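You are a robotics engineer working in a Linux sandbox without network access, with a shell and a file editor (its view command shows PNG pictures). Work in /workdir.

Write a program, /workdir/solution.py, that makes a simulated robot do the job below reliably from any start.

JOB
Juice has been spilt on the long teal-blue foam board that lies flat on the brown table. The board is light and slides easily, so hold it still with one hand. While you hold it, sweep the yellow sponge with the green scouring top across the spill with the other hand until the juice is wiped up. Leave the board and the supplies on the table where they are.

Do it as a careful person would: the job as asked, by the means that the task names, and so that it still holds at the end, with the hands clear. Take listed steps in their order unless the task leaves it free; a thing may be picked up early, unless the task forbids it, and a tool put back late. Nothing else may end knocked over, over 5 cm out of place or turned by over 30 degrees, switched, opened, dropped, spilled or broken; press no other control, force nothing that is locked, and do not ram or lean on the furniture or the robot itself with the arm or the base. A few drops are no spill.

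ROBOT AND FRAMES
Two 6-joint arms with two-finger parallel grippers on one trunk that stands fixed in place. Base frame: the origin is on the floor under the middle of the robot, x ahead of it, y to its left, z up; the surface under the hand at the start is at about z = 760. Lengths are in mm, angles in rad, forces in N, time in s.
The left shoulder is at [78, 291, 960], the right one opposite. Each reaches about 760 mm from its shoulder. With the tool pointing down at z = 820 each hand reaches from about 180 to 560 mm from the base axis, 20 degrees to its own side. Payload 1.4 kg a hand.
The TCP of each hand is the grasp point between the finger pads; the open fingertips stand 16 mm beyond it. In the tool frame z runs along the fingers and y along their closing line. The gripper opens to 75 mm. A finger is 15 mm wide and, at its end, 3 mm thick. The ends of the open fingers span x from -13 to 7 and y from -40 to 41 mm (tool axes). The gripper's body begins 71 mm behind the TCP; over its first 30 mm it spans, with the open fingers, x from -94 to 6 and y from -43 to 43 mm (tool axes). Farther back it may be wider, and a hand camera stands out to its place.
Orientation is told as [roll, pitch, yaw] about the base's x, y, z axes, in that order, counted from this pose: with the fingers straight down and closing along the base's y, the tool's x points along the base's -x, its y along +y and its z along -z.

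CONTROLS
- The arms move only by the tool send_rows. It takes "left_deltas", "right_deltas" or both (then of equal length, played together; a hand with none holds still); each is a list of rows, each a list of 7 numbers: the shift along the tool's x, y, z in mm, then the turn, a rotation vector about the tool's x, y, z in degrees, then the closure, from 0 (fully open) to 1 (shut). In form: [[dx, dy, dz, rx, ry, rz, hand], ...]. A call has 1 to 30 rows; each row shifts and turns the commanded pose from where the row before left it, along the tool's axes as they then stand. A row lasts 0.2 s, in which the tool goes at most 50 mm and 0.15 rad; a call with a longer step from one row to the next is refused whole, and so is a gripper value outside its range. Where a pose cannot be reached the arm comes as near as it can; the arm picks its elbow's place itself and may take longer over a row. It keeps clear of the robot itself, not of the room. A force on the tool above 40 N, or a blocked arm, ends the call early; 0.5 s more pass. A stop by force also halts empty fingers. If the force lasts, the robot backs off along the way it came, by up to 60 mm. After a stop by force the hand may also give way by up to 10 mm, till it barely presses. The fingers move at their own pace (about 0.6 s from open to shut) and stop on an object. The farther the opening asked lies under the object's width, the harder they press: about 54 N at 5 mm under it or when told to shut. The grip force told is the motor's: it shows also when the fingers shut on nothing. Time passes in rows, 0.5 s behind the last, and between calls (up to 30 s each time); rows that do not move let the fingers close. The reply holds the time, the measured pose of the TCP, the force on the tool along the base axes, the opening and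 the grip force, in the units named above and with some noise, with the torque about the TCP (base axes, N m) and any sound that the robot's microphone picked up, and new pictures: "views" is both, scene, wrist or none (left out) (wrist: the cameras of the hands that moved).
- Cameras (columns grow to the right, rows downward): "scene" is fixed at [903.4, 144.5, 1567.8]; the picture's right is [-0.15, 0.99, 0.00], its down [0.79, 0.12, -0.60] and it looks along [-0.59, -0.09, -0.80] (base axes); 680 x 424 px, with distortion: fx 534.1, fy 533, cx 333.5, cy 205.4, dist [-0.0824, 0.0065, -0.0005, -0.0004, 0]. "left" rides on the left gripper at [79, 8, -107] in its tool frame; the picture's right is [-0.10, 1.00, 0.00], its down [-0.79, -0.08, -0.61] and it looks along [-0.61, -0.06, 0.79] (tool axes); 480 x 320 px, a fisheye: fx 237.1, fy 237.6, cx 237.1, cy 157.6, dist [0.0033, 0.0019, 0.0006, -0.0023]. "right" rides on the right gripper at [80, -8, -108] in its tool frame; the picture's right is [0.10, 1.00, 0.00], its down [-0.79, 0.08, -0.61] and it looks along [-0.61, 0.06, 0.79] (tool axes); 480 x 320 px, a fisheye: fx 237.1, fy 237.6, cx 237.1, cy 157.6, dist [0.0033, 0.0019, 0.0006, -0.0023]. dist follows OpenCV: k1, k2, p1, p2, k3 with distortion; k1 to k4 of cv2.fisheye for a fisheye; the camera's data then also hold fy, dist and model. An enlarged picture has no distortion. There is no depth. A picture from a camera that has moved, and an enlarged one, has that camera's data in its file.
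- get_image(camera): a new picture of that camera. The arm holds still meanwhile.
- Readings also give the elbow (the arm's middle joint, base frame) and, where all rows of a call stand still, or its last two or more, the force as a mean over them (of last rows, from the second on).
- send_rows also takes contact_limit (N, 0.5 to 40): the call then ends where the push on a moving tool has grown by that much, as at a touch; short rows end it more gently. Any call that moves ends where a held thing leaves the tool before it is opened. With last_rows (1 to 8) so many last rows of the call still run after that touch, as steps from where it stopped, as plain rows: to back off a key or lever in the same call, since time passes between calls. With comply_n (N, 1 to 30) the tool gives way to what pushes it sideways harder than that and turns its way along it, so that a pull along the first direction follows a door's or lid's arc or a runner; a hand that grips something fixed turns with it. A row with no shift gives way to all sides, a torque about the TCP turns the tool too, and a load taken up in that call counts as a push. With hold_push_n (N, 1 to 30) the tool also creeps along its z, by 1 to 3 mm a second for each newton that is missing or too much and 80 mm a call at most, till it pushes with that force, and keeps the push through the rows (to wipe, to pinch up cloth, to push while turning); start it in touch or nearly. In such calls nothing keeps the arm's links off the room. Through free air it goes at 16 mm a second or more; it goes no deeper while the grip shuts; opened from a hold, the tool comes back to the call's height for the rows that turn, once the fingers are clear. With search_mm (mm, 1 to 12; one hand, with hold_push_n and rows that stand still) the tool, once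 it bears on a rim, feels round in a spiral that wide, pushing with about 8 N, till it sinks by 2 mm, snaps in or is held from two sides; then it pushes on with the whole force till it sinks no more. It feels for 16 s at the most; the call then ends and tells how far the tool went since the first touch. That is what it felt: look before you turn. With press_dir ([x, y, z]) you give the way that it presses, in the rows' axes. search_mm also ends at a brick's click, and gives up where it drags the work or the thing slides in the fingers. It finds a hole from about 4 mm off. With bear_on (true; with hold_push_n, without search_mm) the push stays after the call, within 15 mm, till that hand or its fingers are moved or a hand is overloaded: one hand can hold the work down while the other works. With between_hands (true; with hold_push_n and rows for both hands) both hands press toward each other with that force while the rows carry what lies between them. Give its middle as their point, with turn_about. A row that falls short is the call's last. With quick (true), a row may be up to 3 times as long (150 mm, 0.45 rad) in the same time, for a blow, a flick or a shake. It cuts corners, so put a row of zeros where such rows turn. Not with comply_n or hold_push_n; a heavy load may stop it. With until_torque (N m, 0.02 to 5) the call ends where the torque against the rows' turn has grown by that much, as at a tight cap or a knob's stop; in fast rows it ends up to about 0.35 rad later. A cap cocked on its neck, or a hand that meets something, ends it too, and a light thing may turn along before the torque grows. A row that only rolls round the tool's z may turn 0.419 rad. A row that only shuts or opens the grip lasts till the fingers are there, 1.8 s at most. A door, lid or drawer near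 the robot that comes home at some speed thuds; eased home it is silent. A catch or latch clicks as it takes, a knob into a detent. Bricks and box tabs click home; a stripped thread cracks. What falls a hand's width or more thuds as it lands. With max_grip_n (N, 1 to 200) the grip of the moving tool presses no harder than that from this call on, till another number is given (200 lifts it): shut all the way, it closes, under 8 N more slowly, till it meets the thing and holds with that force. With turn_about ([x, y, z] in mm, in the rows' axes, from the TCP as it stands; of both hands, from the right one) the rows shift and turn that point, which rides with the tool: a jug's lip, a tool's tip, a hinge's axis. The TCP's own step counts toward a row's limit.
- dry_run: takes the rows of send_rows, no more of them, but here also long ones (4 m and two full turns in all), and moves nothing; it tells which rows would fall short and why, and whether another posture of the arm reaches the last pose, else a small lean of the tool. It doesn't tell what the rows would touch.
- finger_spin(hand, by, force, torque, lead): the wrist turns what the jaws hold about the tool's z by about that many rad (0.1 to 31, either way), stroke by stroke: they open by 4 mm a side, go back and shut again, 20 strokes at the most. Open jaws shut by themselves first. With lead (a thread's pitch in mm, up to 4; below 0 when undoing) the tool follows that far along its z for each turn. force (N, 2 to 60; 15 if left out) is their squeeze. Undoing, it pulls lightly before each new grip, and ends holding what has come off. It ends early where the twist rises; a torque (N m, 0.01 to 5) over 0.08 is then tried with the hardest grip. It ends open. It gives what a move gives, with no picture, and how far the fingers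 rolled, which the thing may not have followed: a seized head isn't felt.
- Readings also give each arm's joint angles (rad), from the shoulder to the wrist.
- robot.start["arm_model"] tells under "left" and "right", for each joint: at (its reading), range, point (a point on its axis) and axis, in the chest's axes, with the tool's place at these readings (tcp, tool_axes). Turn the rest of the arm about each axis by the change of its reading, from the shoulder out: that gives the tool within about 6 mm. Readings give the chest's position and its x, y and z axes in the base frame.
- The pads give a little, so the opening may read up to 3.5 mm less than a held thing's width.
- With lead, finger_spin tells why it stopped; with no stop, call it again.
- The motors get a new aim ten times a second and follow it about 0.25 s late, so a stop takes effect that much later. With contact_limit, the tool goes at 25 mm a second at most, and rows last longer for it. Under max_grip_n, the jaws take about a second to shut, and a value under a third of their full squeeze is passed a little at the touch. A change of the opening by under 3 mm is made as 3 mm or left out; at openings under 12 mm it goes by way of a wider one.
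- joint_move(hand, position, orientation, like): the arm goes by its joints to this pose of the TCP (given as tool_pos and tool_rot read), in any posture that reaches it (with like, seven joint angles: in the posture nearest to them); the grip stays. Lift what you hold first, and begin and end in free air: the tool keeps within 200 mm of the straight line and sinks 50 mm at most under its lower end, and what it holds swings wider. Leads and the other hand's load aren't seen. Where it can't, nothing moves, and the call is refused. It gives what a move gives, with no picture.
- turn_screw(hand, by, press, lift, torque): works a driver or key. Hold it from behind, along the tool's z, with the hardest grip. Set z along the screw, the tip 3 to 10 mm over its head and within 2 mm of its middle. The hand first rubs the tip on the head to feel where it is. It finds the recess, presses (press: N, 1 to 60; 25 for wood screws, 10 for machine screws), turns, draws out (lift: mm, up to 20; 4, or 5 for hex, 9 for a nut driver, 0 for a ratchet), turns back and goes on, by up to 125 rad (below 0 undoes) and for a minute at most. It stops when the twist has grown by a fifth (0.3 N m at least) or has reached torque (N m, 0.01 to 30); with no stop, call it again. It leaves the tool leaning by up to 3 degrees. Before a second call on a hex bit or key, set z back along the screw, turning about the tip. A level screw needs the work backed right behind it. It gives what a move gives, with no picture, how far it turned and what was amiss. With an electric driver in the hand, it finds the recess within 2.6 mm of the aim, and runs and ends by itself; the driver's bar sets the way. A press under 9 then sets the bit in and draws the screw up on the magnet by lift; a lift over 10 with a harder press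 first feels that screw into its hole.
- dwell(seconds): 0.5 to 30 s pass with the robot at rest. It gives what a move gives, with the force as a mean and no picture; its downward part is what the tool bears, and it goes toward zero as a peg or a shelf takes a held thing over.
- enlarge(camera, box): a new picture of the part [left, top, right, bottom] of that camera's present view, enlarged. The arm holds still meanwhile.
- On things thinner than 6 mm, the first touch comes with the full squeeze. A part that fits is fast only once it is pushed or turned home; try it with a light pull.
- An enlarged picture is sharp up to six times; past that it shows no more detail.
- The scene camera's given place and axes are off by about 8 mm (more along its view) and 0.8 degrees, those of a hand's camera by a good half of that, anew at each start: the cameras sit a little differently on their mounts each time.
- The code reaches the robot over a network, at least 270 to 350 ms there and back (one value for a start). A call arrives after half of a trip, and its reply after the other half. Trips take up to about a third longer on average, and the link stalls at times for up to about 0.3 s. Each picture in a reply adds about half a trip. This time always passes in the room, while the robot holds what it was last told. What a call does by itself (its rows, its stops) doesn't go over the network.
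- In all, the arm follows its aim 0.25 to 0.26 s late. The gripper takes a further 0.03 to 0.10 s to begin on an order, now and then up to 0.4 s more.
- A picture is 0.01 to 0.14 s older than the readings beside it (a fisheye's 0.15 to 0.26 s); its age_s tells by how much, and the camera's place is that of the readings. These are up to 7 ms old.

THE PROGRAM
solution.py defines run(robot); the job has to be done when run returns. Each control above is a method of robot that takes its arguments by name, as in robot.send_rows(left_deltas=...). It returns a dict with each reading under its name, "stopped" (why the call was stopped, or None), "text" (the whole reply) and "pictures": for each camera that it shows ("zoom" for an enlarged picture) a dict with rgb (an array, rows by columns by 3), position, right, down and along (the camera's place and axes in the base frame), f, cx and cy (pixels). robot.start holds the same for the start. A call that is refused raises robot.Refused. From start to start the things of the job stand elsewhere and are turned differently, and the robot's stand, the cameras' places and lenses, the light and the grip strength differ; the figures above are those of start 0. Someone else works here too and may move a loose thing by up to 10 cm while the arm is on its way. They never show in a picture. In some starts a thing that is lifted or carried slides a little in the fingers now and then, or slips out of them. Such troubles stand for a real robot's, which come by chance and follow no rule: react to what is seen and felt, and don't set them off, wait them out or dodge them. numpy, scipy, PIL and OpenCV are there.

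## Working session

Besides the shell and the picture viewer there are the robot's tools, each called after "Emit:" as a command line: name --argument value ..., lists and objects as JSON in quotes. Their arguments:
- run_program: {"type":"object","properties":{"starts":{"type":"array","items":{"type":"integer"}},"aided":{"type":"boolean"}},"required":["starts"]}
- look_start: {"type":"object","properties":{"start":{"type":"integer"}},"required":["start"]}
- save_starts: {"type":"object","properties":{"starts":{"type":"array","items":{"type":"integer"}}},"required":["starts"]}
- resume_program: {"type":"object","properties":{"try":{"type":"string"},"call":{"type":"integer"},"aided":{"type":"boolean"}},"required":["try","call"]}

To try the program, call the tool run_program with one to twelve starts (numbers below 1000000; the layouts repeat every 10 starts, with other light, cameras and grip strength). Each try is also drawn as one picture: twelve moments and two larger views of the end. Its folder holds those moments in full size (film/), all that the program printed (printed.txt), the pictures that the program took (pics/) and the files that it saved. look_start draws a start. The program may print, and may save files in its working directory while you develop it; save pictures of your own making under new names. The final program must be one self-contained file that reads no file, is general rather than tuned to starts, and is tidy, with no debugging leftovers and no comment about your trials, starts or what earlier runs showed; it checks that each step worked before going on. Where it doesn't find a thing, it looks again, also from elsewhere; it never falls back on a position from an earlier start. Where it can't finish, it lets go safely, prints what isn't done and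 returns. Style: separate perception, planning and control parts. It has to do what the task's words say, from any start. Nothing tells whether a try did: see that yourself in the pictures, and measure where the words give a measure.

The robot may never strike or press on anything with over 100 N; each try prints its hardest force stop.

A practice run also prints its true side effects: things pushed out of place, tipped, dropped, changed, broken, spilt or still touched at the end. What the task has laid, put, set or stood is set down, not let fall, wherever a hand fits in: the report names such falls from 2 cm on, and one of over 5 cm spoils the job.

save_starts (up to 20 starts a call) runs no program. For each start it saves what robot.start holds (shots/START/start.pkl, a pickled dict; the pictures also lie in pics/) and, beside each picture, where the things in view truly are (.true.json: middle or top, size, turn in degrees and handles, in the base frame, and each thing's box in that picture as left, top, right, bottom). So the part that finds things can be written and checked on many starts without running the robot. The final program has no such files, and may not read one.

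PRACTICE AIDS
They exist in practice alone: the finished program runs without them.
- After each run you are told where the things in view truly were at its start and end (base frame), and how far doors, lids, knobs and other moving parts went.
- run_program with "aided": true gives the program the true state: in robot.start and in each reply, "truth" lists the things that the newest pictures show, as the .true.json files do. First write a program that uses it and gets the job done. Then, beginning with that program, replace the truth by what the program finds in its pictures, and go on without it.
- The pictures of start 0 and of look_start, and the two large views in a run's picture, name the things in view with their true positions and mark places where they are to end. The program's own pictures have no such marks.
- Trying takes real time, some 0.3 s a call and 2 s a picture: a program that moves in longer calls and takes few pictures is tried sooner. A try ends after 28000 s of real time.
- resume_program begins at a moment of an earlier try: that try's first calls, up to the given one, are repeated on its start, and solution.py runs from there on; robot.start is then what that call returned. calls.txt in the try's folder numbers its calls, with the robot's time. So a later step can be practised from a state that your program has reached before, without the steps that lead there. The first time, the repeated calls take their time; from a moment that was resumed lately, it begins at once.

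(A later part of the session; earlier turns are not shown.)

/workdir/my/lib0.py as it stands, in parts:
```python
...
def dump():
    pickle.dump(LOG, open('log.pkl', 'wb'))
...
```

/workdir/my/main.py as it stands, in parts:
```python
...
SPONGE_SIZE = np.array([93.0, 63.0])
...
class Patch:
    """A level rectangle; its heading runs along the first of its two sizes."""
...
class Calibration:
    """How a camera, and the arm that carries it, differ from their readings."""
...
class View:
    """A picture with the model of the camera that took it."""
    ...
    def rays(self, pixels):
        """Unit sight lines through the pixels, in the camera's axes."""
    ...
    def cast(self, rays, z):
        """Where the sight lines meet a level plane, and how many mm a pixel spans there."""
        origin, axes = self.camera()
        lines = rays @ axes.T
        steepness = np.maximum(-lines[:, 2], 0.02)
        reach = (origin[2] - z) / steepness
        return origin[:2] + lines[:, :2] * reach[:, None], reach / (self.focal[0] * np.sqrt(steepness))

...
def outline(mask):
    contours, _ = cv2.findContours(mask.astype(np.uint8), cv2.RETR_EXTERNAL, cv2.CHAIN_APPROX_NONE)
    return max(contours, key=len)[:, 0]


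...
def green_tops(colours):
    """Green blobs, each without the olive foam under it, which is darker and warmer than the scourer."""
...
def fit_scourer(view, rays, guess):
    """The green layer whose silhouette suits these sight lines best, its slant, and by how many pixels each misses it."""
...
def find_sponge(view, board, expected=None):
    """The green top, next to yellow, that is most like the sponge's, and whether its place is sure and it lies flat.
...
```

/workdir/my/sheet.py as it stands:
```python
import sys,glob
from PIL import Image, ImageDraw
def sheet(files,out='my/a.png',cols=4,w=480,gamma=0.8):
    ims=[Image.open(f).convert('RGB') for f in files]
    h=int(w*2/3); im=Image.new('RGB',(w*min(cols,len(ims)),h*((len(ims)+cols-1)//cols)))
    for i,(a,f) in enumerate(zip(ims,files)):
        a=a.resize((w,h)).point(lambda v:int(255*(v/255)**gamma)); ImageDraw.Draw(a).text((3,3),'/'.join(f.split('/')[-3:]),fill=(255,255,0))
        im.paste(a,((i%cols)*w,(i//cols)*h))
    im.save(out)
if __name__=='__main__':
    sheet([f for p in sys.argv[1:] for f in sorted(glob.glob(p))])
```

Emit:
run_program --starts '[300,301,302,303,304,305,306,307,308,309,310,311]'

```text
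start 300: the program ran to its end; ended at 71 s after 21 calls; force stops 0; side effects: none; picture: runs/021_start300/film.png
truly, at the start (base frame, mm): teal foam board middle [371.0, 86.0, 762.0], turned 83.0 degrees; sponge middle [607.0, -74.0, 776.0]; dish soap bottle middle [625.0, 255.0, 889.0], turned 62.0 degrees; dish soap bottle middle [615.0, 35.0, 889.0], turned 68.0 degrees; dish soap bottle middle [650.0, 155.0, 889.0], turned 70.0 degrees; tall brown box middle [540.0, -470.0, 887.0], turned 80.0 degrees; masking tape roll middle [530.0, -475.0, 1039.0], turned 90.0 degrees; paper plate pack middle [350.0, -545.0, 895.0], turned 90.0 degrees; dish soap bottle middle [695.0, 325.0, 889.0], turned 65.0 degrees; chalk box middle [618.0, 459.0, 950.0], turned 70.0 degrees; pencil box middle [732.0, -242.0, 830.0], turned 87.0 degrees; chalk box middle [625.0, 485.0, 999.0], turned 74.0 degrees; staple box middle [625.0, 490.0, 1045.0], turned 74.0 degrees
truly, at the end (base frame, mm): teal foam board middle [372.0, 87.0, 762.0], turned 83.0 degrees; sponge middle [603.0, -72.0, 776.0]; dish soap bottle middle [625.0, 255.0, 889.0], turned 62.0 degrees; dish soap bottle middle [615.0, 35.0, 889.0], turned 68.0 degrees; dish soap bottle middle [650.0, 155.0, 889.0], turned 70.0 degrees; chalk box middle [618.0, 459.0, 950.0], turned 70.0 degrees; dish soap bottle middle [695.0, 325.0, 889.0], turned 65.0 degrees; chalk box middle [625.0, 485.0, 999.0], turned 74.0 degrees; tissue case middle [635.0, 505.0, 842.0], turned 70.0 degrees; staple box middle [625.0, 490.0, 1045.0], turned 74.0 degrees; chalk box middle [652.0, 551.0, 950.0], turned 70.0 degrees; crayon multipack middle [760.0, -5.0, 817.0], turned 84.0 degrees; pencil box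 middle [732.0, -242.0, 830.0], turned 87.0 degrees; tall brown box middle [540.0, -470.0, 887.0], turned 80.0 degrees
The juice is wiped up and the sponge is back in its place.

start 301: the program ran to its end; ended at 78 s after 21 calls; force stops 0; side effects: none; picture: runs/021_start301/film.png
truly, at the start (base frame, mm): teal foam board middle [320.0, 150.0, 762.0], turned 90.0 degrees; sponge middle [509.0, -257.0, 776.0]; masking tape roll middle [480.0, -425.0, 1039.0], turned 90.0 degrees; dish soap bottle middle [565.0, 85.0, 889.0], turned 68.0 degrees; tall brown box middle [490.0, -420.0, 887.0], turned 80.0 degrees; paper plate pack middle [300.0, -495.0, 895.0], turned 90.0 degrees; dish soap bottle middle [600.0, 205.0, 889.0], turned 70.0 degrees; pencil box middle [682.0, -192.0, 830.0], turned 87.0 degrees; dish soap bottle middle [575.0, 305.0, 889.0], turned 62.0 degrees
truly, at the end (base frame, mm): teal foam board middle [320.0, 152.0, 762.0], turned 90.0 degrees; sponge middle [505.0, -259.0, 776.0]; dish soap bottle middle [565.0, 85.0, 889.0], turned 68.0 degrees; dish soap bottle middle [575.0, 305.0, 889.0], turned 62.0 degrees; chalk box middle [568.0, 509.0, 950.0], turned 70.0 degrees; dish soap bottle middle [600.0, 205.0, 889.0], turned 70.0 degrees; dish soap bottle middle [645.0, 375.0, 889.0], turned 65.0 degrees; chalk box middle [575.0, 535.0, 999.0], turned 74.0 degrees; tissue case middle [585.0, 555.0, 842.0], turned 70.0 degrees; staple box middle [575.0, 540.0, 1045.0], turned 74.0 degrees; crayon multipack middle [710.0, 45.0, 817.0], turned 84.0 degrees; chalk box middle [602.0, 601.0, 950.0], turned 70.0 degrees; pencil box middle [682.0, -192.0, 830.0], turned 87.0 degrees
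truly, parts that move: lavender stick box right flap turns from -88 (shut) to 60 (open) degrees: 12 at the start, 12 to 12 on the way, 12 at the end
The juice is wiped up and the sponge is back in its place.

start 302: the program ran to its end; ended at 79 s after 21 calls; force stops 0; side effects: none; picture: runs/021_start302/film.png
truly, at the start (base frame, mm): teal foam board middle [370.0, 200.0, 762.0], turned 90.0 degrees; sponge middle [554.0, -139.0, 776.0]; dish soap bottle middle [615.0, 135.0, 889.0], turned 68.0 degrees; dish soap bottle middle [650.0, 255.0, 889.0], turned 70.0 degrees; dish soap bottle middle [625.0, 355.0, 889.0], turned 62.0 degrees; paper plate pack middle [350.0, -445.0, 895.0], turned 90.0 degrees; tall brown box middle [540.0, -370.0, 887.0], turned 80.0 degrees; masking tape roll middle [530.0, -375.0, 1039.0], turned 90.0 degrees; dish soap bottle middle [695.0, 425.0, 889.0], turned 65.0 degrees; chalk box middle [618.0, 559.0, 950.0], turned 70.0 degrees; pencil box middle [732.0, -142.0, 830.0], turned 87.0 degrees
truly, at the end (base frame, mm): teal foam board middle [371.0, 203.0, 762.0], turned 90.0 degrees; sponge middle [553.0, -138.0, 776.0]; dish soap bottle middle [615.0, 135.0, 889.0], turned 68.0 degrees; dish soap bottle middle [625.0, 355.0, 889.0], turned 62.0 degrees; chalk box middle [618.0, 559.0, 950.0], turned 70.0 degrees; dish soap bottle middle [650.0, 255.0, 889.0], turned 70.0 degrees; dish soap bottle middle [695.0, 425.0, 889.0], turned 65.0 degrees; tissue case middle [635.0, 605.0, 842.0], turned 70.0 degrees; chalk box middle [625.0, 585.0, 999.0], turned 74.0 degrees; staple box middle [625.0, 590.0, 1045.0], turned 74.0 degrees; crayon multipack middle [760.0, 95.0, 817.0],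 turned 84.0 degrees; chalk box middle [652.0, 651.0, 950.0], turned 70.0 degrees; pencil box middle [732.0, -142.0, 830.0], turned 87.0 degrees
truly, parts that move: lavender stick box right flap turns from -88 (shut) to 60 (open) degrees: 12 at the start, 12 to 12 on the way, 12 at the end
The juice is wiped up and the sponge is back in its place.

start 303: the program ran to its end; ended at 81 s after 21 calls; force stops 0; side effects: none; picture: runs/021_start303/film.png
truly, at the start (base frame, mm): teal foam board middle [370.0, 150.0, 762.0], turned 90.0 degrees; sponge middle [523.0, -231.0, 776.0]; tall brown box middle [540.0, -420.0, 887.0], turned 80.0 degrees; masking tape roll middle [530.0, -425.0, 1039.0], turned 90.0 degrees; paper plate pack middle [350.0, -495.0, 895.0], turned 90.0 degrees; dish soap bottle middle [615.0, 85.0, 889.0], turned 68.0 degrees; pencil box middle [732.0, -192.0, 830.0], turned 87.0 degrees; dish soap bottle middle [650.0, 205.0, 889.0], turned 70.0 degrees
truly, at the end (base frame, mm): teal foam board middle [371.0, 151.0, 762.0], turned 90.0 degrees; sponge middle [527.0, -227.0, 776.0]; dish soap bottle middle [615.0, 85.0, 889.0], turned 68.0 degrees; dish soap bottle middle [625.0, 305.0, 889.0], turned 62.0 degrees; dish soap bottle middle [650.0, 205.0, 889.0], turned 70.0 degrees; chalk box middle [618.0, 509.0, 950.0], turned 70.0 degrees; dish soap bottle middle [695.0, 375.0, 889.0], turned 65.0 degrees; chalk box middle [625.0, 535.0, 999.0], turned 74.0 degrees; tissue case middle [635.0, 555.0, 842.0], turned 70.0 degrees; staple box middle [625.0, 540.0, 1045.0], turned 74.0 degrees; crayon multipack middle [760.0, 45.0, 817.0], turned 84.0 degrees; chalk box middle [652.0, 601.0,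 950.0], turned 70.0 degrees; pencil box middle [732.0, -192.0, 830.0], turned 87.0 degrees
truly, parts that move: lavender stick box right flap turns from -88 (shut) to 60 (open) degrees: 12 at the start, 12 to 12 on the way, 12 at the end
The juice is wiped up and the sponge is back in its place.

start 304: the program ran to its end; ended at 73 s after 21 calls; force stops 0; side effects: none; picture: runs/021_start304/film.png
truly, at the start (base frame, mm): teal foam board middle [370.0, 150.0, 762.0], turned 90.0 degrees; sponge middle [624.0, -29.0, 776.0]; dish soap bottle middle [615.0, 85.0, 889.0], turned 68.0 degrees; dish soap bottle middle [650.0, 205.0, 889.0], turned 70.0 degrees; dish soap bottle middle [625.0, 305.0, 889.0], turned 62.0 degrees; tall brown box middle [540.0, -420.0, 887.0], turned 80.0 degrees; masking tape roll middle [530.0, -425.0, 1039.0], turned 90.0 degrees; paper plate pack middle [350.0, -495.0, 895.0], turned 90.0 degrees; dish soap bottle middle [695.0, 375.0, 889.0], turned 65.0 degrees; chalk box middle [618.0, 509.0, 950.0], turned 70.0 degrees; pencil box middle [732.0, -192.0, 830.0], turned 87.0 degrees
truly, at the end (base frame, mm): teal foam board middle [371.0, 153.0, 762.0], turned 90.0 degrees; sponge middle [623.0, -26.0, 776.0]; dish soap bottle middle [615.0, 85.0, 889.0], turned 68.0 degrees; dish soap bottle middle [625.0, 305.0, 889.0], turned 62.0 degrees; dish soap bottle middle [650.0, 205.0, 889.0], turned 70.0 degrees; chalk box middle [618.0, 509.0, 950.0], turned 70.0 degrees; dish soap bottle middle [695.0, 375.0, 889.0], turned 65.0 degrees; tissue case middle [635.0, 555.0, 842.0], turned 70.0 degrees; chalk box middle [625.0, 535.0, 999.0], turned 74.0 degrees; staple box middle [625.0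, 540.0, 1045.0], turned 74.0 degrees; crayon multipack middle [760.0, 45.0, 817.0], turned 84.0 degrees; chalk box middle [652.0, 601.0, 950.0], turned 70.0 degrees; pencil box middle [732.0, -192.0, 830.0], turned 87.0 degrees
The juice is wiped up and the sponge is back in its place.

start 305: the program ran to its end; ended at 75 s after 22 calls; force stops 0; side effects: none; picture: runs/021_start305/film.png
truly, at the start (base frame, mm): teal foam board middle [370.0, 100.0, 762.0], turned 90.0 degrees; sponge middle [572.0, -150.0, 776.0]; dish soap bottle middle [625.0, 255.0, 889.0], turned 62.0 degrees; dish soap bottle middle [615.0, 35.0, 889.0], turned 68.0 degrees; dish soap bottle middle [650.0, 155.0, 889.0], turned 70.0 degrees; dish soap bottle middle [695.0, 325.0, 889.0], turned 65.0 degrees; chalk box middle [618.0, 459.0, 950.0], turned 70.0 degrees; masking tape roll middle [530.0, -475.0, 1039.0], turned 90.0 degrees; paper plate pack middle [350.0, -545.0, 895.0], turned 90.0 degrees; tall brown box middle [540.0, -470.0, 887.0], turned 80.0 degrees; chalk box middle [625.0, 485.0, 999.0], turned 74.0 degrees; staple box middle [625.0, 490.0, 1045.0], turned 74.0 degrees; tissue case middle [635.0, 505.0, 842.0], turned 70.0 degrees
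truly, at the end (base frame, mm): teal foam board middle [373.0, 103.0, 762.0], turned 90.0 degrees; sponge middle [577.0, -152.0, 776.0]; dish soap bottle middle [625.0, 255.0, 889.0], turned 62.0 degrees; dish soap bottle middle [615.0, 35.0, 889.0], turned 68.0 degrees; dish soap bottle middle [650.0, 155.0, 889.0], turned 70.0 degrees; chalk box middle [618.0, 459.0, 950.0], turned 70.0 degrees; dish soap bottle middle [695.0, 325.0, 889.0], turned 65.0 degrees; chalk box middle [625.0, 485.0, 999.0], turned 74.0 degrees; tissue case middle [635.0, 505.0, 842.0], turned 70.0 degrees; staple box middle [625.0, 490.0, 1045.0], turned 74.0 degrees; chalk box middle [652.0, 551.0, 950.0], turned 70.0 degrees; crayon multipack middle [760.0, -5.0, 817.0], turned 84.0 degrees; pencil box middle [732.0, -242.0, 830.0], turned 87.0 degrees
The juice is wiped up and the sponge is back in its place.

start 306: the program ran to its end; ended at 88 s after 24 calls; force stops 0; side effects: none; picture: runs/021_start306/film.png
truly, at the start (base frame, mm): teal foam board middle [311.0, 216.0, 762.0], turned 89.0 degrees; sponge middle [487.0, -205.0, 776.0]; dish soap bottle middle [565.0, 135.0, 889.0], turned 68.0 degrees; masking tape roll middle [480.0, -375.0, 1039.0], turned 90.0 degrees; tall brown box middle [490.0, -370.0, 887.0], turned 80.0 degrees; paper plate pack middle [300.0, -445.0, 895.0], turned 90.0 degrees; dish soap bottle middle [600.0, 255.0, 889.0], turned 70.0 degrees; dish soap bottle middle [575.0, 355.0, 889.0], turned 62.0 degrees; pencil box middle [682.0, -142.0, 830.0], turned 87.0 degrees; crayon multipack middle [710.0, 95.0, 817.0], turned 84.0 degrees
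truly, at the end (base frame, mm): teal foam board middle [311.0, 217.0, 762.0], turned 89.0 degrees; sponge middle [488.0, -208.0, 776.0]; dish soap bottle middle [565.0, 135.0, 889.0], turned 68.0 degrees; dish soap bottle middle [575.0, 355.0, 889.0], turned 62.0 degrees; chalk box middle [568.0, 559.0, 950.0], turned 70.0 degrees; dish soap bottle middle [600.0, 255.0, 889.0], turned 70.0 degrees; dish soap bottle middle [645.0, 425.0, 889.0], turned 65.0 degrees; chalk box middle [575.0, 585.0, 999.0], turned 74.0 degrees; tissue case middle [585.0, 605.0, 842.0], turned 70.0 degrees; staple box middle [575.0, 590.0, 1045.0], turned 74.0 degrees; chalk box middle [602.0, 651.0, 950.0], turned 70.0 degrees; crayon multipack middle [710.0, 95.0, 817.0], turned 84.0 degrees; pencil box middle [682.0, -142.0, 830.0], turned 87.0 degrees
truly, parts that move: lavender stick box right flap turns from -88 (shut) to 60 (open) degrees: 12 at the start, 12 to 12 on the way, 12 at the end
The juice is wiped up and the sponge is back in its place.

start 307: the program ran to its end; ended at 94 s after 29 calls; force stops 0; side effects: none; picture: runs/021_start307/film.png
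truly, at the start (base frame, mm): teal foam board middle [370.0, 150.0, 762.0], turned 90.0 degrees; sponge middle [497.0, -220.0, 776.0]; paper plate pack middle [350.0, -495.0, 895.0], turned 90.0 degrees; tall brown box middle [540.0, -420.0, 887.0], turned 80.0 degrees; masking tape roll middle [530.0, -425.0, 1039.0], turned 90.0 degrees; dish soap bottle middle [615.0, 85.0, 889.0], turned 68.0 degrees; dish soap bottle middle [650.0, 205.0, 889.0], turned 70.0 degrees; dish soap bottle middle [625.0, 305.0, 889.0], turned 62.0 degrees; pencil box middle [732.0, -192.0, 830.0], turned 87.0 degrees
truly, at the end (base frame, mm): teal foam board middle [372.0, 149.0, 762.0], turned 90.0 degrees; sponge middle [502.0, -217.0, 776.0]; dish soap bottle middle [615.0, 85.0, 889.0], turned 68.0 degrees; dish soap bottle middle [625.0, 305.0, 889.0], turned 62.0 degrees; dish soap bottle middle [650.0, 205.0, 889.0], turned 70.0 degrees; chalk box middle [618.0, 509.0, 950.0], turned 70.0 degrees; dish soap bottle middle [695.0, 375.0, 889.0], turned 65.0 degrees; chalk box middle [625.0, 535.0, 999.0], turned 74.0 degrees; tissue case middle [635.0, 555.0, 842.0], turned 70.0 degrees; staple box middle [625.0, 540.0, 1045.0], turned 74.0 degrees; crayon multipack middle [760.0, 45.0, 817.0], turned 84.0 degrees; chalk box middle [652.0, 601.0, 950.0], turned 70.0 degrees; pencil box middle [732.0, -192.0, 830.0], turned 87.0 degrees
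truly, parts that move: lavender stick box right flap turns from -88 (shut) to 60 (open) degrees: 12 at the start, 12 to 12 on the way, 12 at the end
Trying again: the sponge is no longer where it was seen
The juice is wiped up and the sponge is back in its place.

start 308: the program ran to its end; ended at 72 s after 21 calls; force stops 0; side effects: none; picture: runs/021_start308/film.png
truly, at the start (base frame, mm): teal foam board middle [370.0, 150.0, 762.0], turned 90.0 degrees; sponge middle [568.0, -98.0, 776.0]; dish soap bottle middle [615.0, 85.0, 889.0], turned 68.0 degrees; dish soap bottle middle [650.0, 205.0, 889.0], turned 70.0 degrees; dish soap bottle middle [625.0, 305.0, 889.0], turned 62.0 degrees; masking tape roll middle [530.0, -425.0, 1039.0], turned 90.0 degrees; paper plate pack middle [350.0, -495.0, 895.0], turned 90.0 degrees; tall brown box middle [540.0, -420.0, 887.0], turned 80.0 degrees
truly, at the end (base frame, mm): teal foam board middle [371.0, 149.0, 762.0], turned 90.0 degrees; sponge middle [566.0, -99.0, 776.0]; dish soap bottle middle [615.0, 85.0, 889.0], turned 68.0 degrees; dish soap bottle middle [625.0, 305.0, 889.0], turned 62.0 degrees; dish soap bottle middle [650.0, 205.0, 889.0], turned 70.0 degrees; chalk box middle [618.0, 509.0, 950.0], turned 70.0 degrees; dish soap bottle middle [695.0, 375.0, 889.0], turned 65.0 degrees; chalk box middle [625.0, 535.0, 999.0], turned 74.0 degrees; tissue case middle [635.0, 555.0, 842.0], turned 70.0 degrees; staple box middle [625.0, 540.0, 1045.0], turned 74.0 degrees; crayon multipack middle [760.0, 45.0, 817.0], turned 84.0 degrees; chalk box middle [652.0, 601.0, 950.0], turned 70.0 degrees; pencil box middle [732.0, -192.0, 830.0], turned 87.0 degrees
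The juice is wiped up and the sponge is back in its place.

start 309: the program ran to its end; ended at 71 s after 20 calls; force stops 0; side effects: none; picture: runs/021_start309/film.png
truly, at the start (base frame, mm): teal foam board middle [420.0, 100.0, 762.0], turned 90.0 degrees; sponge middle [650.0, -76.0, 776.0]; dish soap bottle middle [665.0, 35.0, 889.0], turned 68.0 degrees; paper plate pack middle [400.0, -545.0, 895.0], turned 90.0 degrees; masking tape roll middle [580.0, -475.0, 1039.0], turned 90.0 degrees
truly, at the end (base frame, mm): teal foam board middle [422.0, 101.0, 762.0], turned 90.0 degrees; sponge middle [644.0, -78.0, 776.0]; dish soap bottle middle [675.0, 255.0, 889.0], turned 62.0 degrees; dish soap bottle middle [665.0, 35.0, 889.0], turned 68.0 degrees; dish soap bottle middle [700.0, 155.0, 889.0], turned 70.0 degrees; chalk box middle [668.0, 459.0, 950.0], turned 70.0 degrees; dish soap bottle middle [745.0, 325.0, 889.0], turned 65.0 degrees; tissue case middle [685.0, 505.0, 842.0], turned 70.0 degrees; chalk box middle [675.0, 485.0, 999.0], turned 74.0 degrees; staple box middle [675.0, 490.0, 1045.0], turned 74.0 degrees; chalk box middle [702.0, 551.0, 950.0], turned 70.0 degrees; crayon multipack middle [810.0, -5.0, 817.0], turned 84.0 degrees; pencil box middle [782.0, -242.0, 830.0], turned 87.0 degrees
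The juice is wiped up and the sponge is back in its place.

start 310: the program ran to its end; ended at 73 s after 21 calls; force stops 0; side effects: none; picture: runs/021_start310/film.png
truly, at the start (base frame, mm): teal foam board middle [371.0, 86.0, 762.0], turned 83.0 degrees; sponge middle [607.0, -74.0, 776.0]; dish soap bottle middle [615.0, 35.0, 889.0], turned 68.0 degrees; dish soap bottle middle [625.0, 255.0, 889.0], turned 62.0 degrees; dish soap bottle middle [650.0, 155.0, 889.0], turned 70.0 degrees; tall brown box middle [540.0, -470.0, 887.0], turned 80.0 degrees; masking tape roll middle [530.0, -475.0, 1039.0], turned 90.0 degrees; paper plate pack middle [350.0, -545.0, 895.0], turned 90.0 degrees
truly, at the end (base frame, mm): teal foam board middle [372.0, 86.0, 762.0], turned 83.0 degrees; sponge middle [603.0, -72.0, 776.0]; dish soap bottle middle [625.0, 255.0, 889.0], turned 62.0 degrees; dish soap bottle middle [615.0, 35.0, 889.0], turned 68.0 degrees; dish soap bottle middle [650.0, 155.0, 889.0], turned 70.0 degrees; chalk box middle [618.0, 459.0, 950.0], turned 70.0 degrees; dish soap bottle middle [695.0, 325.0, 889.0], turned 65.0 degrees; chalk box middle [625.0, 485.0, 999.0], turned 74.0 degrees; tissue case middle [635.0, 505.0, 842.0], turned 70.0 degrees; staple box middle [625.0, 490.0, 1045.0], turned 74.0 degrees; chalk box middle [652.0, 551.0, 950.0], turned 70.0 degrees; crayon multipack middle [760.0, -5.0, 817.0], turned 84.0 degrees; pencil box middle [732.0, -242.0, 830.0], turned 87.0 degrees; tall brown box middle [540.0, -470.0, 887.0], turned 80.0 degrees
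The juice is wiped up and the sponge is back in its place.

start 311: the program ran to its end; ended at 76 s after 20 calls; force stops 0; side effects: none; picture: runs/021_start311/film.png
truly, at the start (base frame, mm): teal foam board middle [320.0, 150.0, 762.0], turned 90.0 degrees; sponge middle [509.0, -257.0, 776.0]; tall brown box middle [490.0, -420.0, 887.0], turned 80.0 degrees; dish soap bottle middle [565.0, 85.0, 889.0], turned 68.0 degrees; masking tape roll middle [480.0, -425.0, 1039.0], turned 90.0 degrees; dish soap bottle middle [600.0, 205.0, 889.0], turned 70.0 degrees; paper plate pack middle [300.0, -495.0, 895.0], turned 90.0 degrees; dish soap bottle middle [575.0, 305.0, 889.0], turned 62.0 degrees; pencil box middle [682.0, -192.0, 830.0], turned 87.0 degrees; pencil box middle [761.0, -196.0, 830.0], turned 87.0 degrees; white card divider middle [750.0, -299.0, 842.0], turned 87.0 degrees; dish soap bottle middle [645.0, 375.0, 889.0], turned 65.0 degrees; crayon multipack middle [710.0, 45.0, 817.0], turned 84.0 degrees; lavender stick box right flap middle [582.0, -540.0, 1037.0], turned to 12.0 degrees (shut -88.0, open 60.0)
truly, at the end (base frame, mm): teal foam board middle [321.0, 151.0, 762.0], turned 90.0 degrees; sponge middle [509.0, -258.0, 776.0]; dish soap bottle middle [565.0, 85.0, 889.0], turned 68.0 degrees; dish soap bottle middle [575.0, 305.0, 889.0], turned 62.0 degrees; dish soap bottle middle [600.0, 205.0, 889.0], turned 70.0 degrees; chalk box middle [568.0, 509.0, 950.0], turned 70.0 degrees; dish soap bottle middle [645.0, 375.0, 889.0], turned 65.0 degrees; chalk box middle [575.0, 535.0, 999.0], turned 74.0 degrees; tissue case middle [585.0, 555.0, 842.0], turned 70.0 degrees; staple box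 middle [575.0, 540.0, 1045.0], turned 74.0 degrees; crayon multipack middle [710.0, 45.0, 817.0], turned 84.0 degrees; chalk box middle [602.0, 601.0, 950.0], turned 70.0 degrees; pencil box middle [682.0, -192.0, 830.0], turned 87.0 degrees
truly, parts that move: lavender stick box right flap turns from -88 (shut) to 60 (open) degrees: 12 at the start, 12 to 12 on the way, 12 at the end
The juice is wiped up and the sponge is back in its place.
```

```bash
cd /workdir; cat > my/ends.py <<'E'
import sys,glob,cv2,numpy as np
run=sys.argv[1]
tiles=[]
for d in sorted(glob.glob(f'/workdir/runs/{run}_start*')):
    p=sorted(glob.glob(d+'/pics/*_right.png'))
    a=cv2.imread(p[1]); b=cv2.imread(p[-1])
    t=np.hstack([a[:200,90:390],b[:200,90:390]]); cv2.putText(t,d[-3:],(4,18),0,.6,(255,255,255),2); tiles.append(t)
while len(tiles)%3: tiles.append(np.zeros_like(tiles[0]))
cv2.imwrite('/workdir/my/b.png',np.vstack([np.hstack(tiles[i:i+3]) for i in range(0,len(tiles),3)]))
E
python3 my/ends.py 021; ls runs/021_start307/pics | grep png | tr '\n' ' '; cat runs/021_start307/calls.txt | cut -c1-200; python3 my/sheet.py 'runs/021_start307/pics/*_right.png'
```

```text
000_left.png 000_right.png 000_scene.png 001_left.png 001_right.png 001_scene.png 005_right.png 006_right.png 009_right.png 010_right.png 011_right.png 013_right.png 014_right.png 017_right.png 020_right.png 021_right.png 022_right.png 024_right.png 025_right.png 038_right.png 039_right.png 039_scene.png 1 3.6 s send_rows
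2 7.2 s send_rows
3 9.7 s send_rows
4 10.0 s get_image
5 14.3 s send_rows
6 18.6 s send_rows
7 20.1 s send_rows
8 21.9 s send_rows
9 24.2 s send_rows
10 26.0 s send_rows
11 27.9 s send_rows
12 31.5 s send_rows
13 35.3 s send_rows
14 40.1 s send_rows
15 41.5 s send_rows
16 43.4 s send_rows
17 45.7 s send_rows
18 47.5 s send_rows
19 49.5 s send_rows
20 54.6 s send_rows
21 57.8 s send_rows
22 64.6 s send_rows
23 71.4 s send_rows
24 77.9 s send_rows
25 81.4 s send_rows
26 83.1 s send_rows
27 87.1 s send_rows
28 90.9 s send_rows
29 94.2 s send_rows
```

View /workdir/my/b.png

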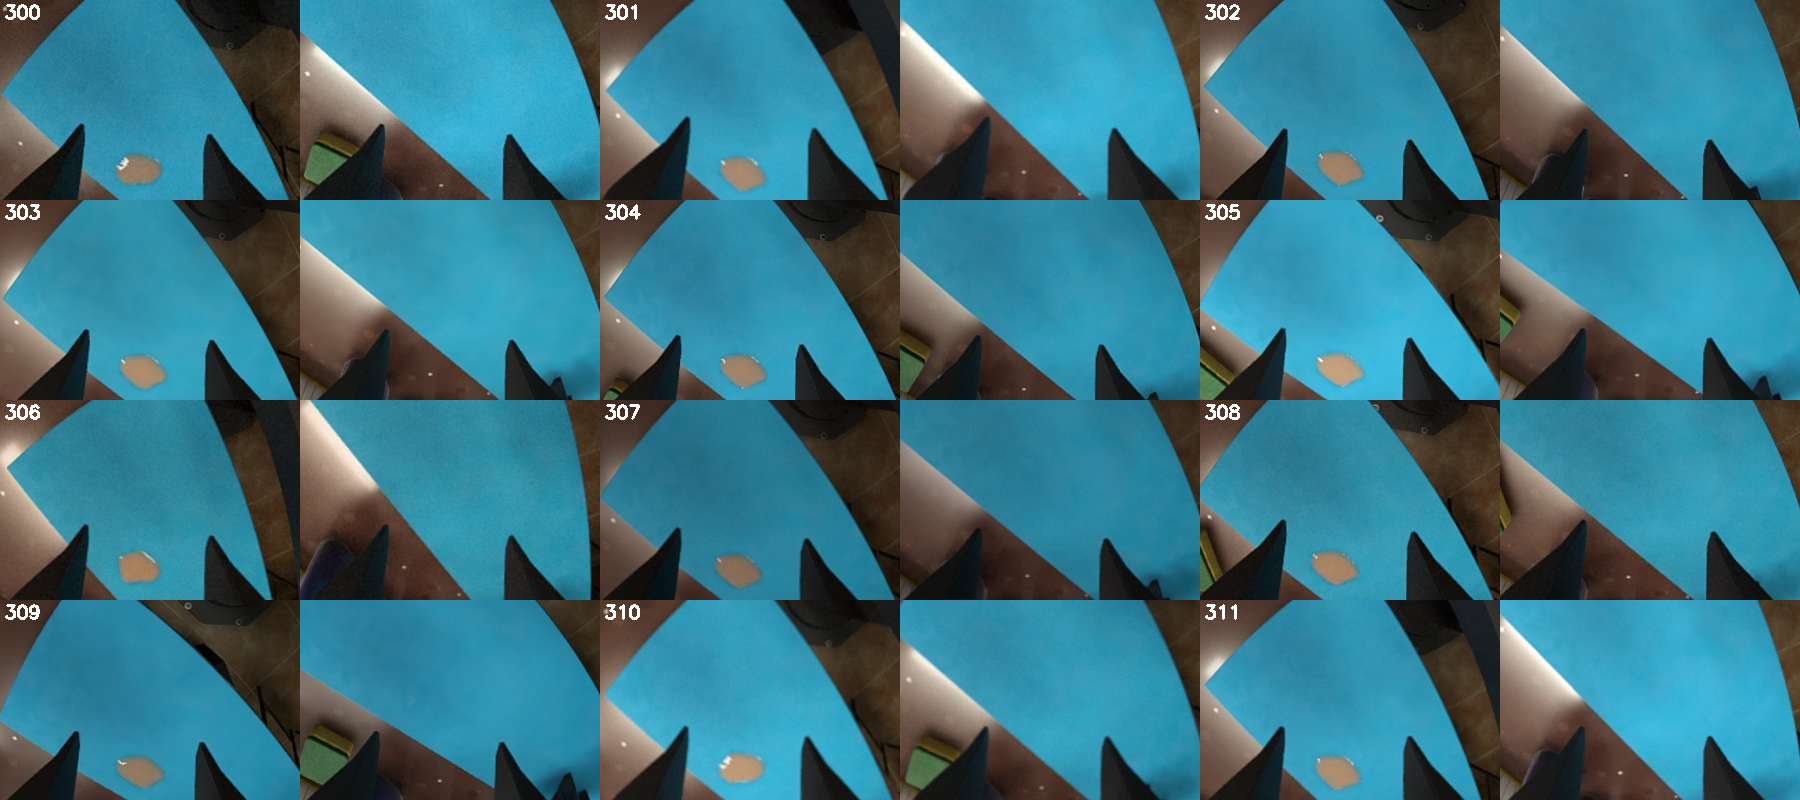

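View /workdir/my/a.png

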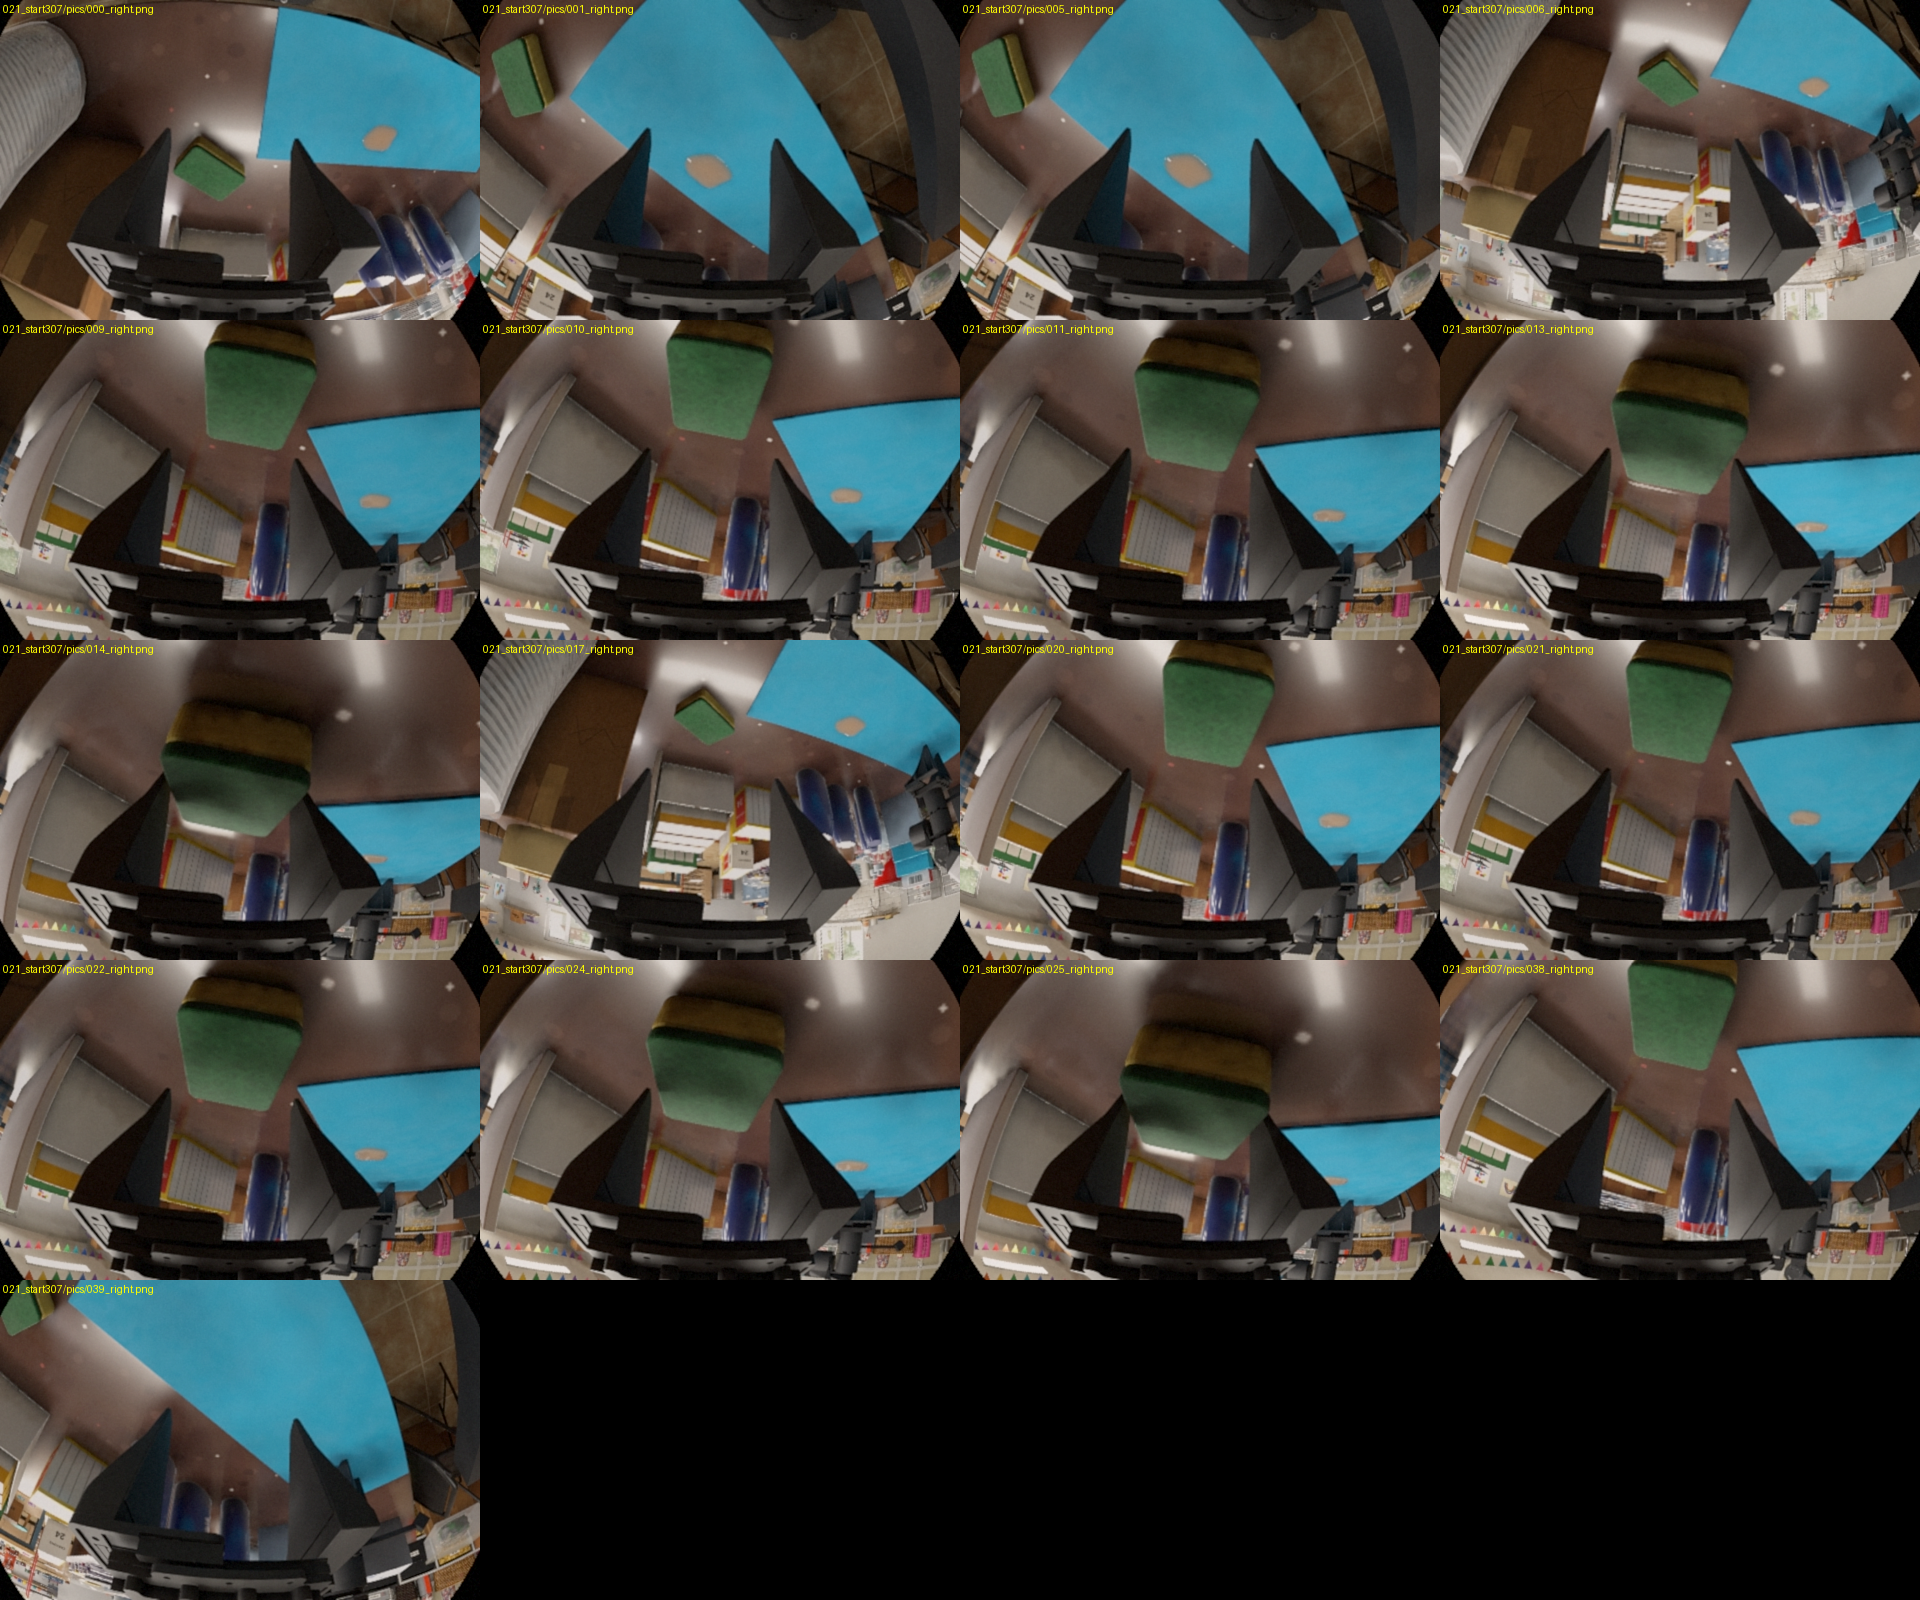

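```bash
cd /workdir/my; export OMP_NUM_THREADS=1; cat ../runs/021_start307/pics/014_right.json | head -c 900; echo; cat > c40.py <<'E'
import sys,json,cv2,numpy as np, main as M
from PIL import Image
np.set_printoptions(precision=1,suppress=True)
def load(p):
    j=json.load(open(p[:-4]+'.json')); j['rgb']=np.array(Image.open(p).convert('RGB')); return M.View(j,M.Calibration())
board=M.Patch(np.array([370.,150]),90,np.array([600.,220]))
tiles=[]
for n in ('013','014','024','025'):
    v=load(f'../runs/021_start307/pics/{n}_right.png')
    s,w=M.find_sponge(v,board); print(n,s,w)
    if s is not None: print('    ',M.find_sponge(v,board,s))
    img=np.clip(v.colours*2,0,255).astype(np.uint8)[...,::-1].copy()
    for b in M.green_tops(v.colours):
        cv2.drawContours(img,[M.outline(b)[:,None]],-1,(0,0,255),1)
        px=M.outline(b); rays=v.rays(px[::max(1,len(px)//100)])
        if s is not None:
            sp,sl,mi=M.fit_scourer(v,rays,M.replace(s,top=794.)); print('     blob',b.sum(),sp,round(sl,1),np.mean(abs(mi)<3),np.mean(mi>3))
    tiles.append(cv2.resize(img[30:230,130:350],None,fx=2,fy=2))
cv2.imwrite('a.png',np.hstack(tiles))
E
python3 c40.py
```

```text
{"position": [422.6, -322.2, 840.6], "right": [-0.8418, 0.5003, -0.2026], "down": [0.034, 0.4236, 0.9052], "along": [0.5388, 0.7551, -0.3736], "f": 237.1, "cx": 237.1, "cy": 157.6, "fy": 237.6, "dist": [0.0033, 0.0019, 0.0006, -0.0023], "model": "fisheye", "age_s": 0.174}
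013 Sponge(centre=array([ 500.4, -220.2]), heading=np.float64(54.42052329330127), size=array([93., 63.]), top=np.float64(796.3487669313082)) True
     (Sponge(centre=array([ 500.4, -220.2]), heading=np.float64(54.42052329330127), size=array([93., 63.]), top=np.float64(796.3487669313082)), np.True_)
     blob 9535 Sponge(centre=array([ 500.4, -220.2]), heading=np.float64(54.420523299036574), size=array([93., 63.]), top=np.float64(796.3487669133951)) 2.0 0.9834710743801653 0.0
014 Sponge(centre=array([ 501.3, -217.9]), heading=np.float64(54.2559846606666), size=array([93., 63.]), top=np.float64(796.3426006965044)) False
     (Sponge(centre=array([ 501.3, -217.9]), heading=np.float64(54.2559846606666), size=array([93., 63.]), top=np.float64(796.3426006965044)), np.False_)
     blob 8282 Sponge(centre=array([ 501.3, -217.9]), heading=np.float64(54.255984857827826), size=array([93., 63.]), top=np.float64(796.3426008062744)) 1.7 0.7121212121212122 0.13636363636363635
024 Sponge(centre=array([ 501.3, -220.2]), heading=np.float64(54.14676293624052), size=array([93., 63.]), top=np.float64(796.7000566858776)) True
     (Sponge(centre=array([ 501.3, -220.2]), heading=np.float64(54.14676293624052), size=array([93., 63.]), top=np.float64(796.7000566858776)), np.True_)
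     blob 9649 Sponge(centre=array([ 501.3, -220.2]), heading=np.float64(54.14676304331408), size=array([93., 63.]), top=np.float64(796.7000565593154)) 1.6 0.9758064516129032 0.0
025 Sponge(centre=array([ 500.2, -219.5]), heading=np.float64(54.48829482864733), size=array([93., 63.]), top=np.float64(796.4826373627584)) False
     (Sponge(centre=array([ 500.2, -219.5]), heading=np.float64(54.48829482864733), size=array([93., 63.]), top=np.float64(796.4826373627584)), np.True_)
     blob 8699 Sponge(centre=array([ 500.2, -219.5]), heading=np.float64(54.488294910666156), size=array([93., 63.]), top=np.float64(796.4826373876192)) 1.4 0.7864077669902912 0.04854368932038835
```

View /workdir/my/a.png

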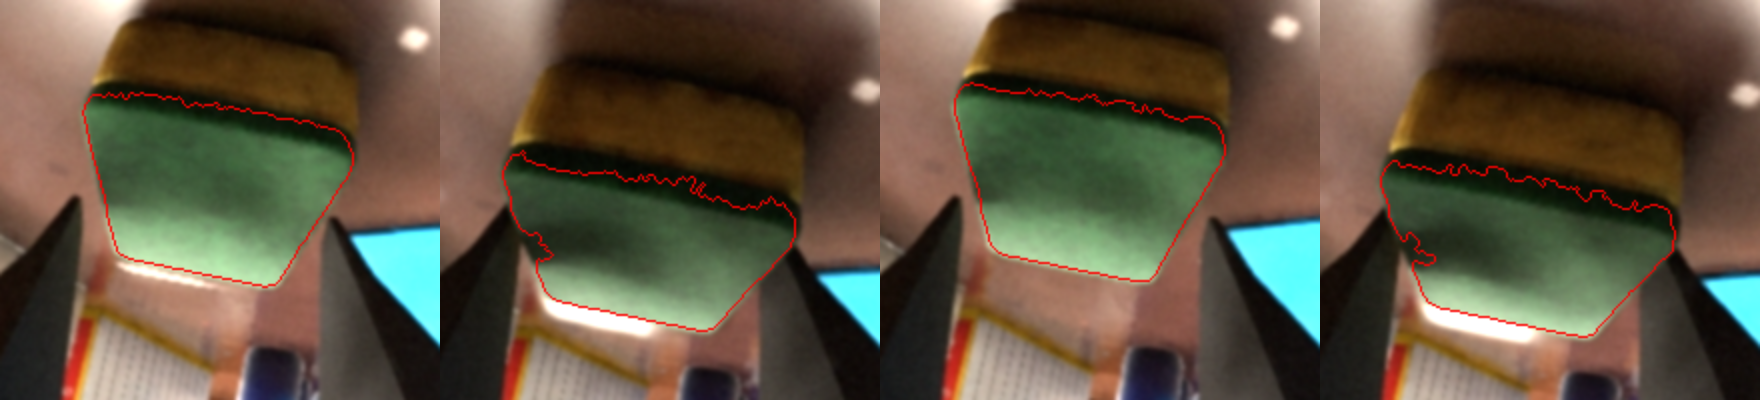

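```bash
cd /workdir/my; export OMP_NUM_THREADS=1; cat > c41.py <<'E'
import sys,json,glob,cv2,pickle,numpy as np, main as M
from PIL import Image
np.set_printoptions(precision=2,suppress=True,linewidth=200)
def load(p,g=(1,1,1)):
    j=json.load(open(p[:-4]+'.json')); j['rgb']=np.clip(np.array(Image.open(p).convert('RGB'))*np.array(g),0,255).round().astype(np.uint8); return M.View(j,M.Calibration())
board=M.Patch(np.array([0.,2000]),90,np.array([600.,220]))
G={'plain':(1,1,1),'dark':(.7,.7,.7),'warm':(.86,.8,.74),'cool':(.74,.8,.88),'magenta':(.84,.77,.84)}
out=[]
for p in sorted(sum([glob.glob(f'../runs/{r}_start*/pics/*_right.png') for r in sys.argv[1:]],[])):
    v=load(p)
    if v.origin[2]>960: continue
    s,w=M.find_sponge(v,board)
    if s is None or np.linalg.norm(np.r_[s.centre,s.top]-v.origin)>230: continue
    for name,g in G.items():
        v=load(p,g); best=None
        for b in M.green_tops(v.colours):
            if b.sum()<1000: continue
            px=M.outline(b); rays=v.rays(px[::max(1,len(px)//100)])
            sp,sl,mi=M.fit_scourer(v,rays,M.replace(s,top=794.))
            filled=cv2.contourArea(v.cast(rays,sp.top)[0].astype(np.float32))/M.SPONGE_SIZE.prod()
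            r=(np.linalg.norm(np.r_[s.centre,s.top]-v.origin),np.mean(abs(mi)<3),np.mean(abs(mi)<5),np.mean(mi>3),np.mean(mi>5),np.mean(mi>7),np.linalg.norm(sp.centre-s.centre),sl,sp.top-794,filled)
            if best is None or r[1]*min(1,r[-1])>best[1]*min(1,best[-1]): best=r
        out.append((p[8:],name,best))
pickle.dump(out,open('c41.pkl','wb'))
for name in G:
    A=np.array([b for _,n,b in out if n==name and b is not None]); print(name,len(A),'none',sum(b is None for _,n,b in out if n==name))
    for q in (0,1,50,99,100): print('  ',q,np.percentile(A,q,axis=0))
    print('   fail now',np.sum(~((A[:,1]>.45)&(A[:,3]<.1))&~((A[:,1]>.8)&(A[:,-1]>.85))),' >5:',np.sum(~((A[:,1]>.45)&(A[:,4]<.1))),' >7:',np.sum(~((A[:,1]>.45)&(A[:,5]<.1))))
E
time python3 c41.py 012 020 021
```

```text
plain 168 none 0
   0 [130.88   0.62   0.68   0.     0.     0.     0.     0.11 -10.23   0.56]
   1 [133.69   0.76   0.86   0.     0.     0.     0.     0.15  -9.47   0.98]
   50 [173.54   1.     1.     0.     0.     0.     0.     2.24   2.95   1.1 ]
   99 [229.42   1.     1.     0.03   0.     0.     0.     3.22  13.08   1.53]
   100 [229.91   1.     1.     0.14   0.05   0.01   0.     5.35  13.4    1.76]
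   fail now 1  >5: 0  >7: 0
dark 168 none 0
   0 [130.88   0.56   0.6    0.     0.     0.     0.02   0.08 -10.51   0.36]
   1 [133.69   0.64   0.74   0.     0.     0.     0.03   0.12  -9.78   0.91]
   50 [173.54   1.     1.     0.     0.     0.     0.39   2.19   2.66   1.1 ]
   99 [229.42   1.     1.     0.11   0.02   0.01   3.79   3.16  12.83   1.48]
   100 [229.91   1.     1.     0.12   0.04   0.02   5.36   3.23  12.98   1.74]
   fail now 3  >5: 0  >7: 0
warm 168 none 0
   0 [130.88   0.38   0.47   0.     0.     0.     0.63   0.37 -11.14   0.19]
   1 [133.69   0.45   0.48   0.     0.     0.     0.73   0.47 -10.41   0.3 ]
   50 [173.54   1.     1.     0.     0.     0.     1.99   2.2    0.35   1.05]
   99 [229.42   1.     1.     0.12   0.09   0.06  18.68   6.21  11.15   1.28]
   100 [229.91   1.     1.     0.21   0.15   0.09  22.11   7.72  11.3    1.33]
   fail now 9  >5: 3  >7: 2
cool 168 none 0
   0 [130.88   0.73   0.82   0.     0.     0.     0.08   0.05  -9.77   0.94]
   1 [133.69   0.76   0.91   0.     0.     0.     0.2    0.12  -8.88   0.98]
   50 [173.54   1.     1.     0.     0.     0.     0.93   2.19   3.37   1.11]
   99 [229.42   1.     1.     0.06   0.02   0.     2.89   3.26  13.68   1.61]
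   100 [229.91   1.     1.     0.15   0.06   0.02   3.25   3.34  14.11   1.8 ]
   fail now 1  >5: 0  >7: 0
magenta 168 none 0
   0 [130.88   0.42   0.49   0.     0.     0.     0.7    0.41 -11.23   0.18]
   1 [133.69   0.49   0.53   0.     0.     0.     0.93   0.56 -10.67   0.25]
   50 [173.54   1.     1.     0.     0.     0.     2.5    2.17  -0.96   1.02]
   99 [229.42   1.     1.     0.12   0.06   0.03  19.65   7.44  10.04   1.24]
   100 [229.91   1.     1.     0.16   0.08   0.04  26.01   9.16  10.73   1.25]
   fail now 3  >5: 1  >7: 1
real	0m53.376s
user	0m50.564s
sys	0m4.725s
```

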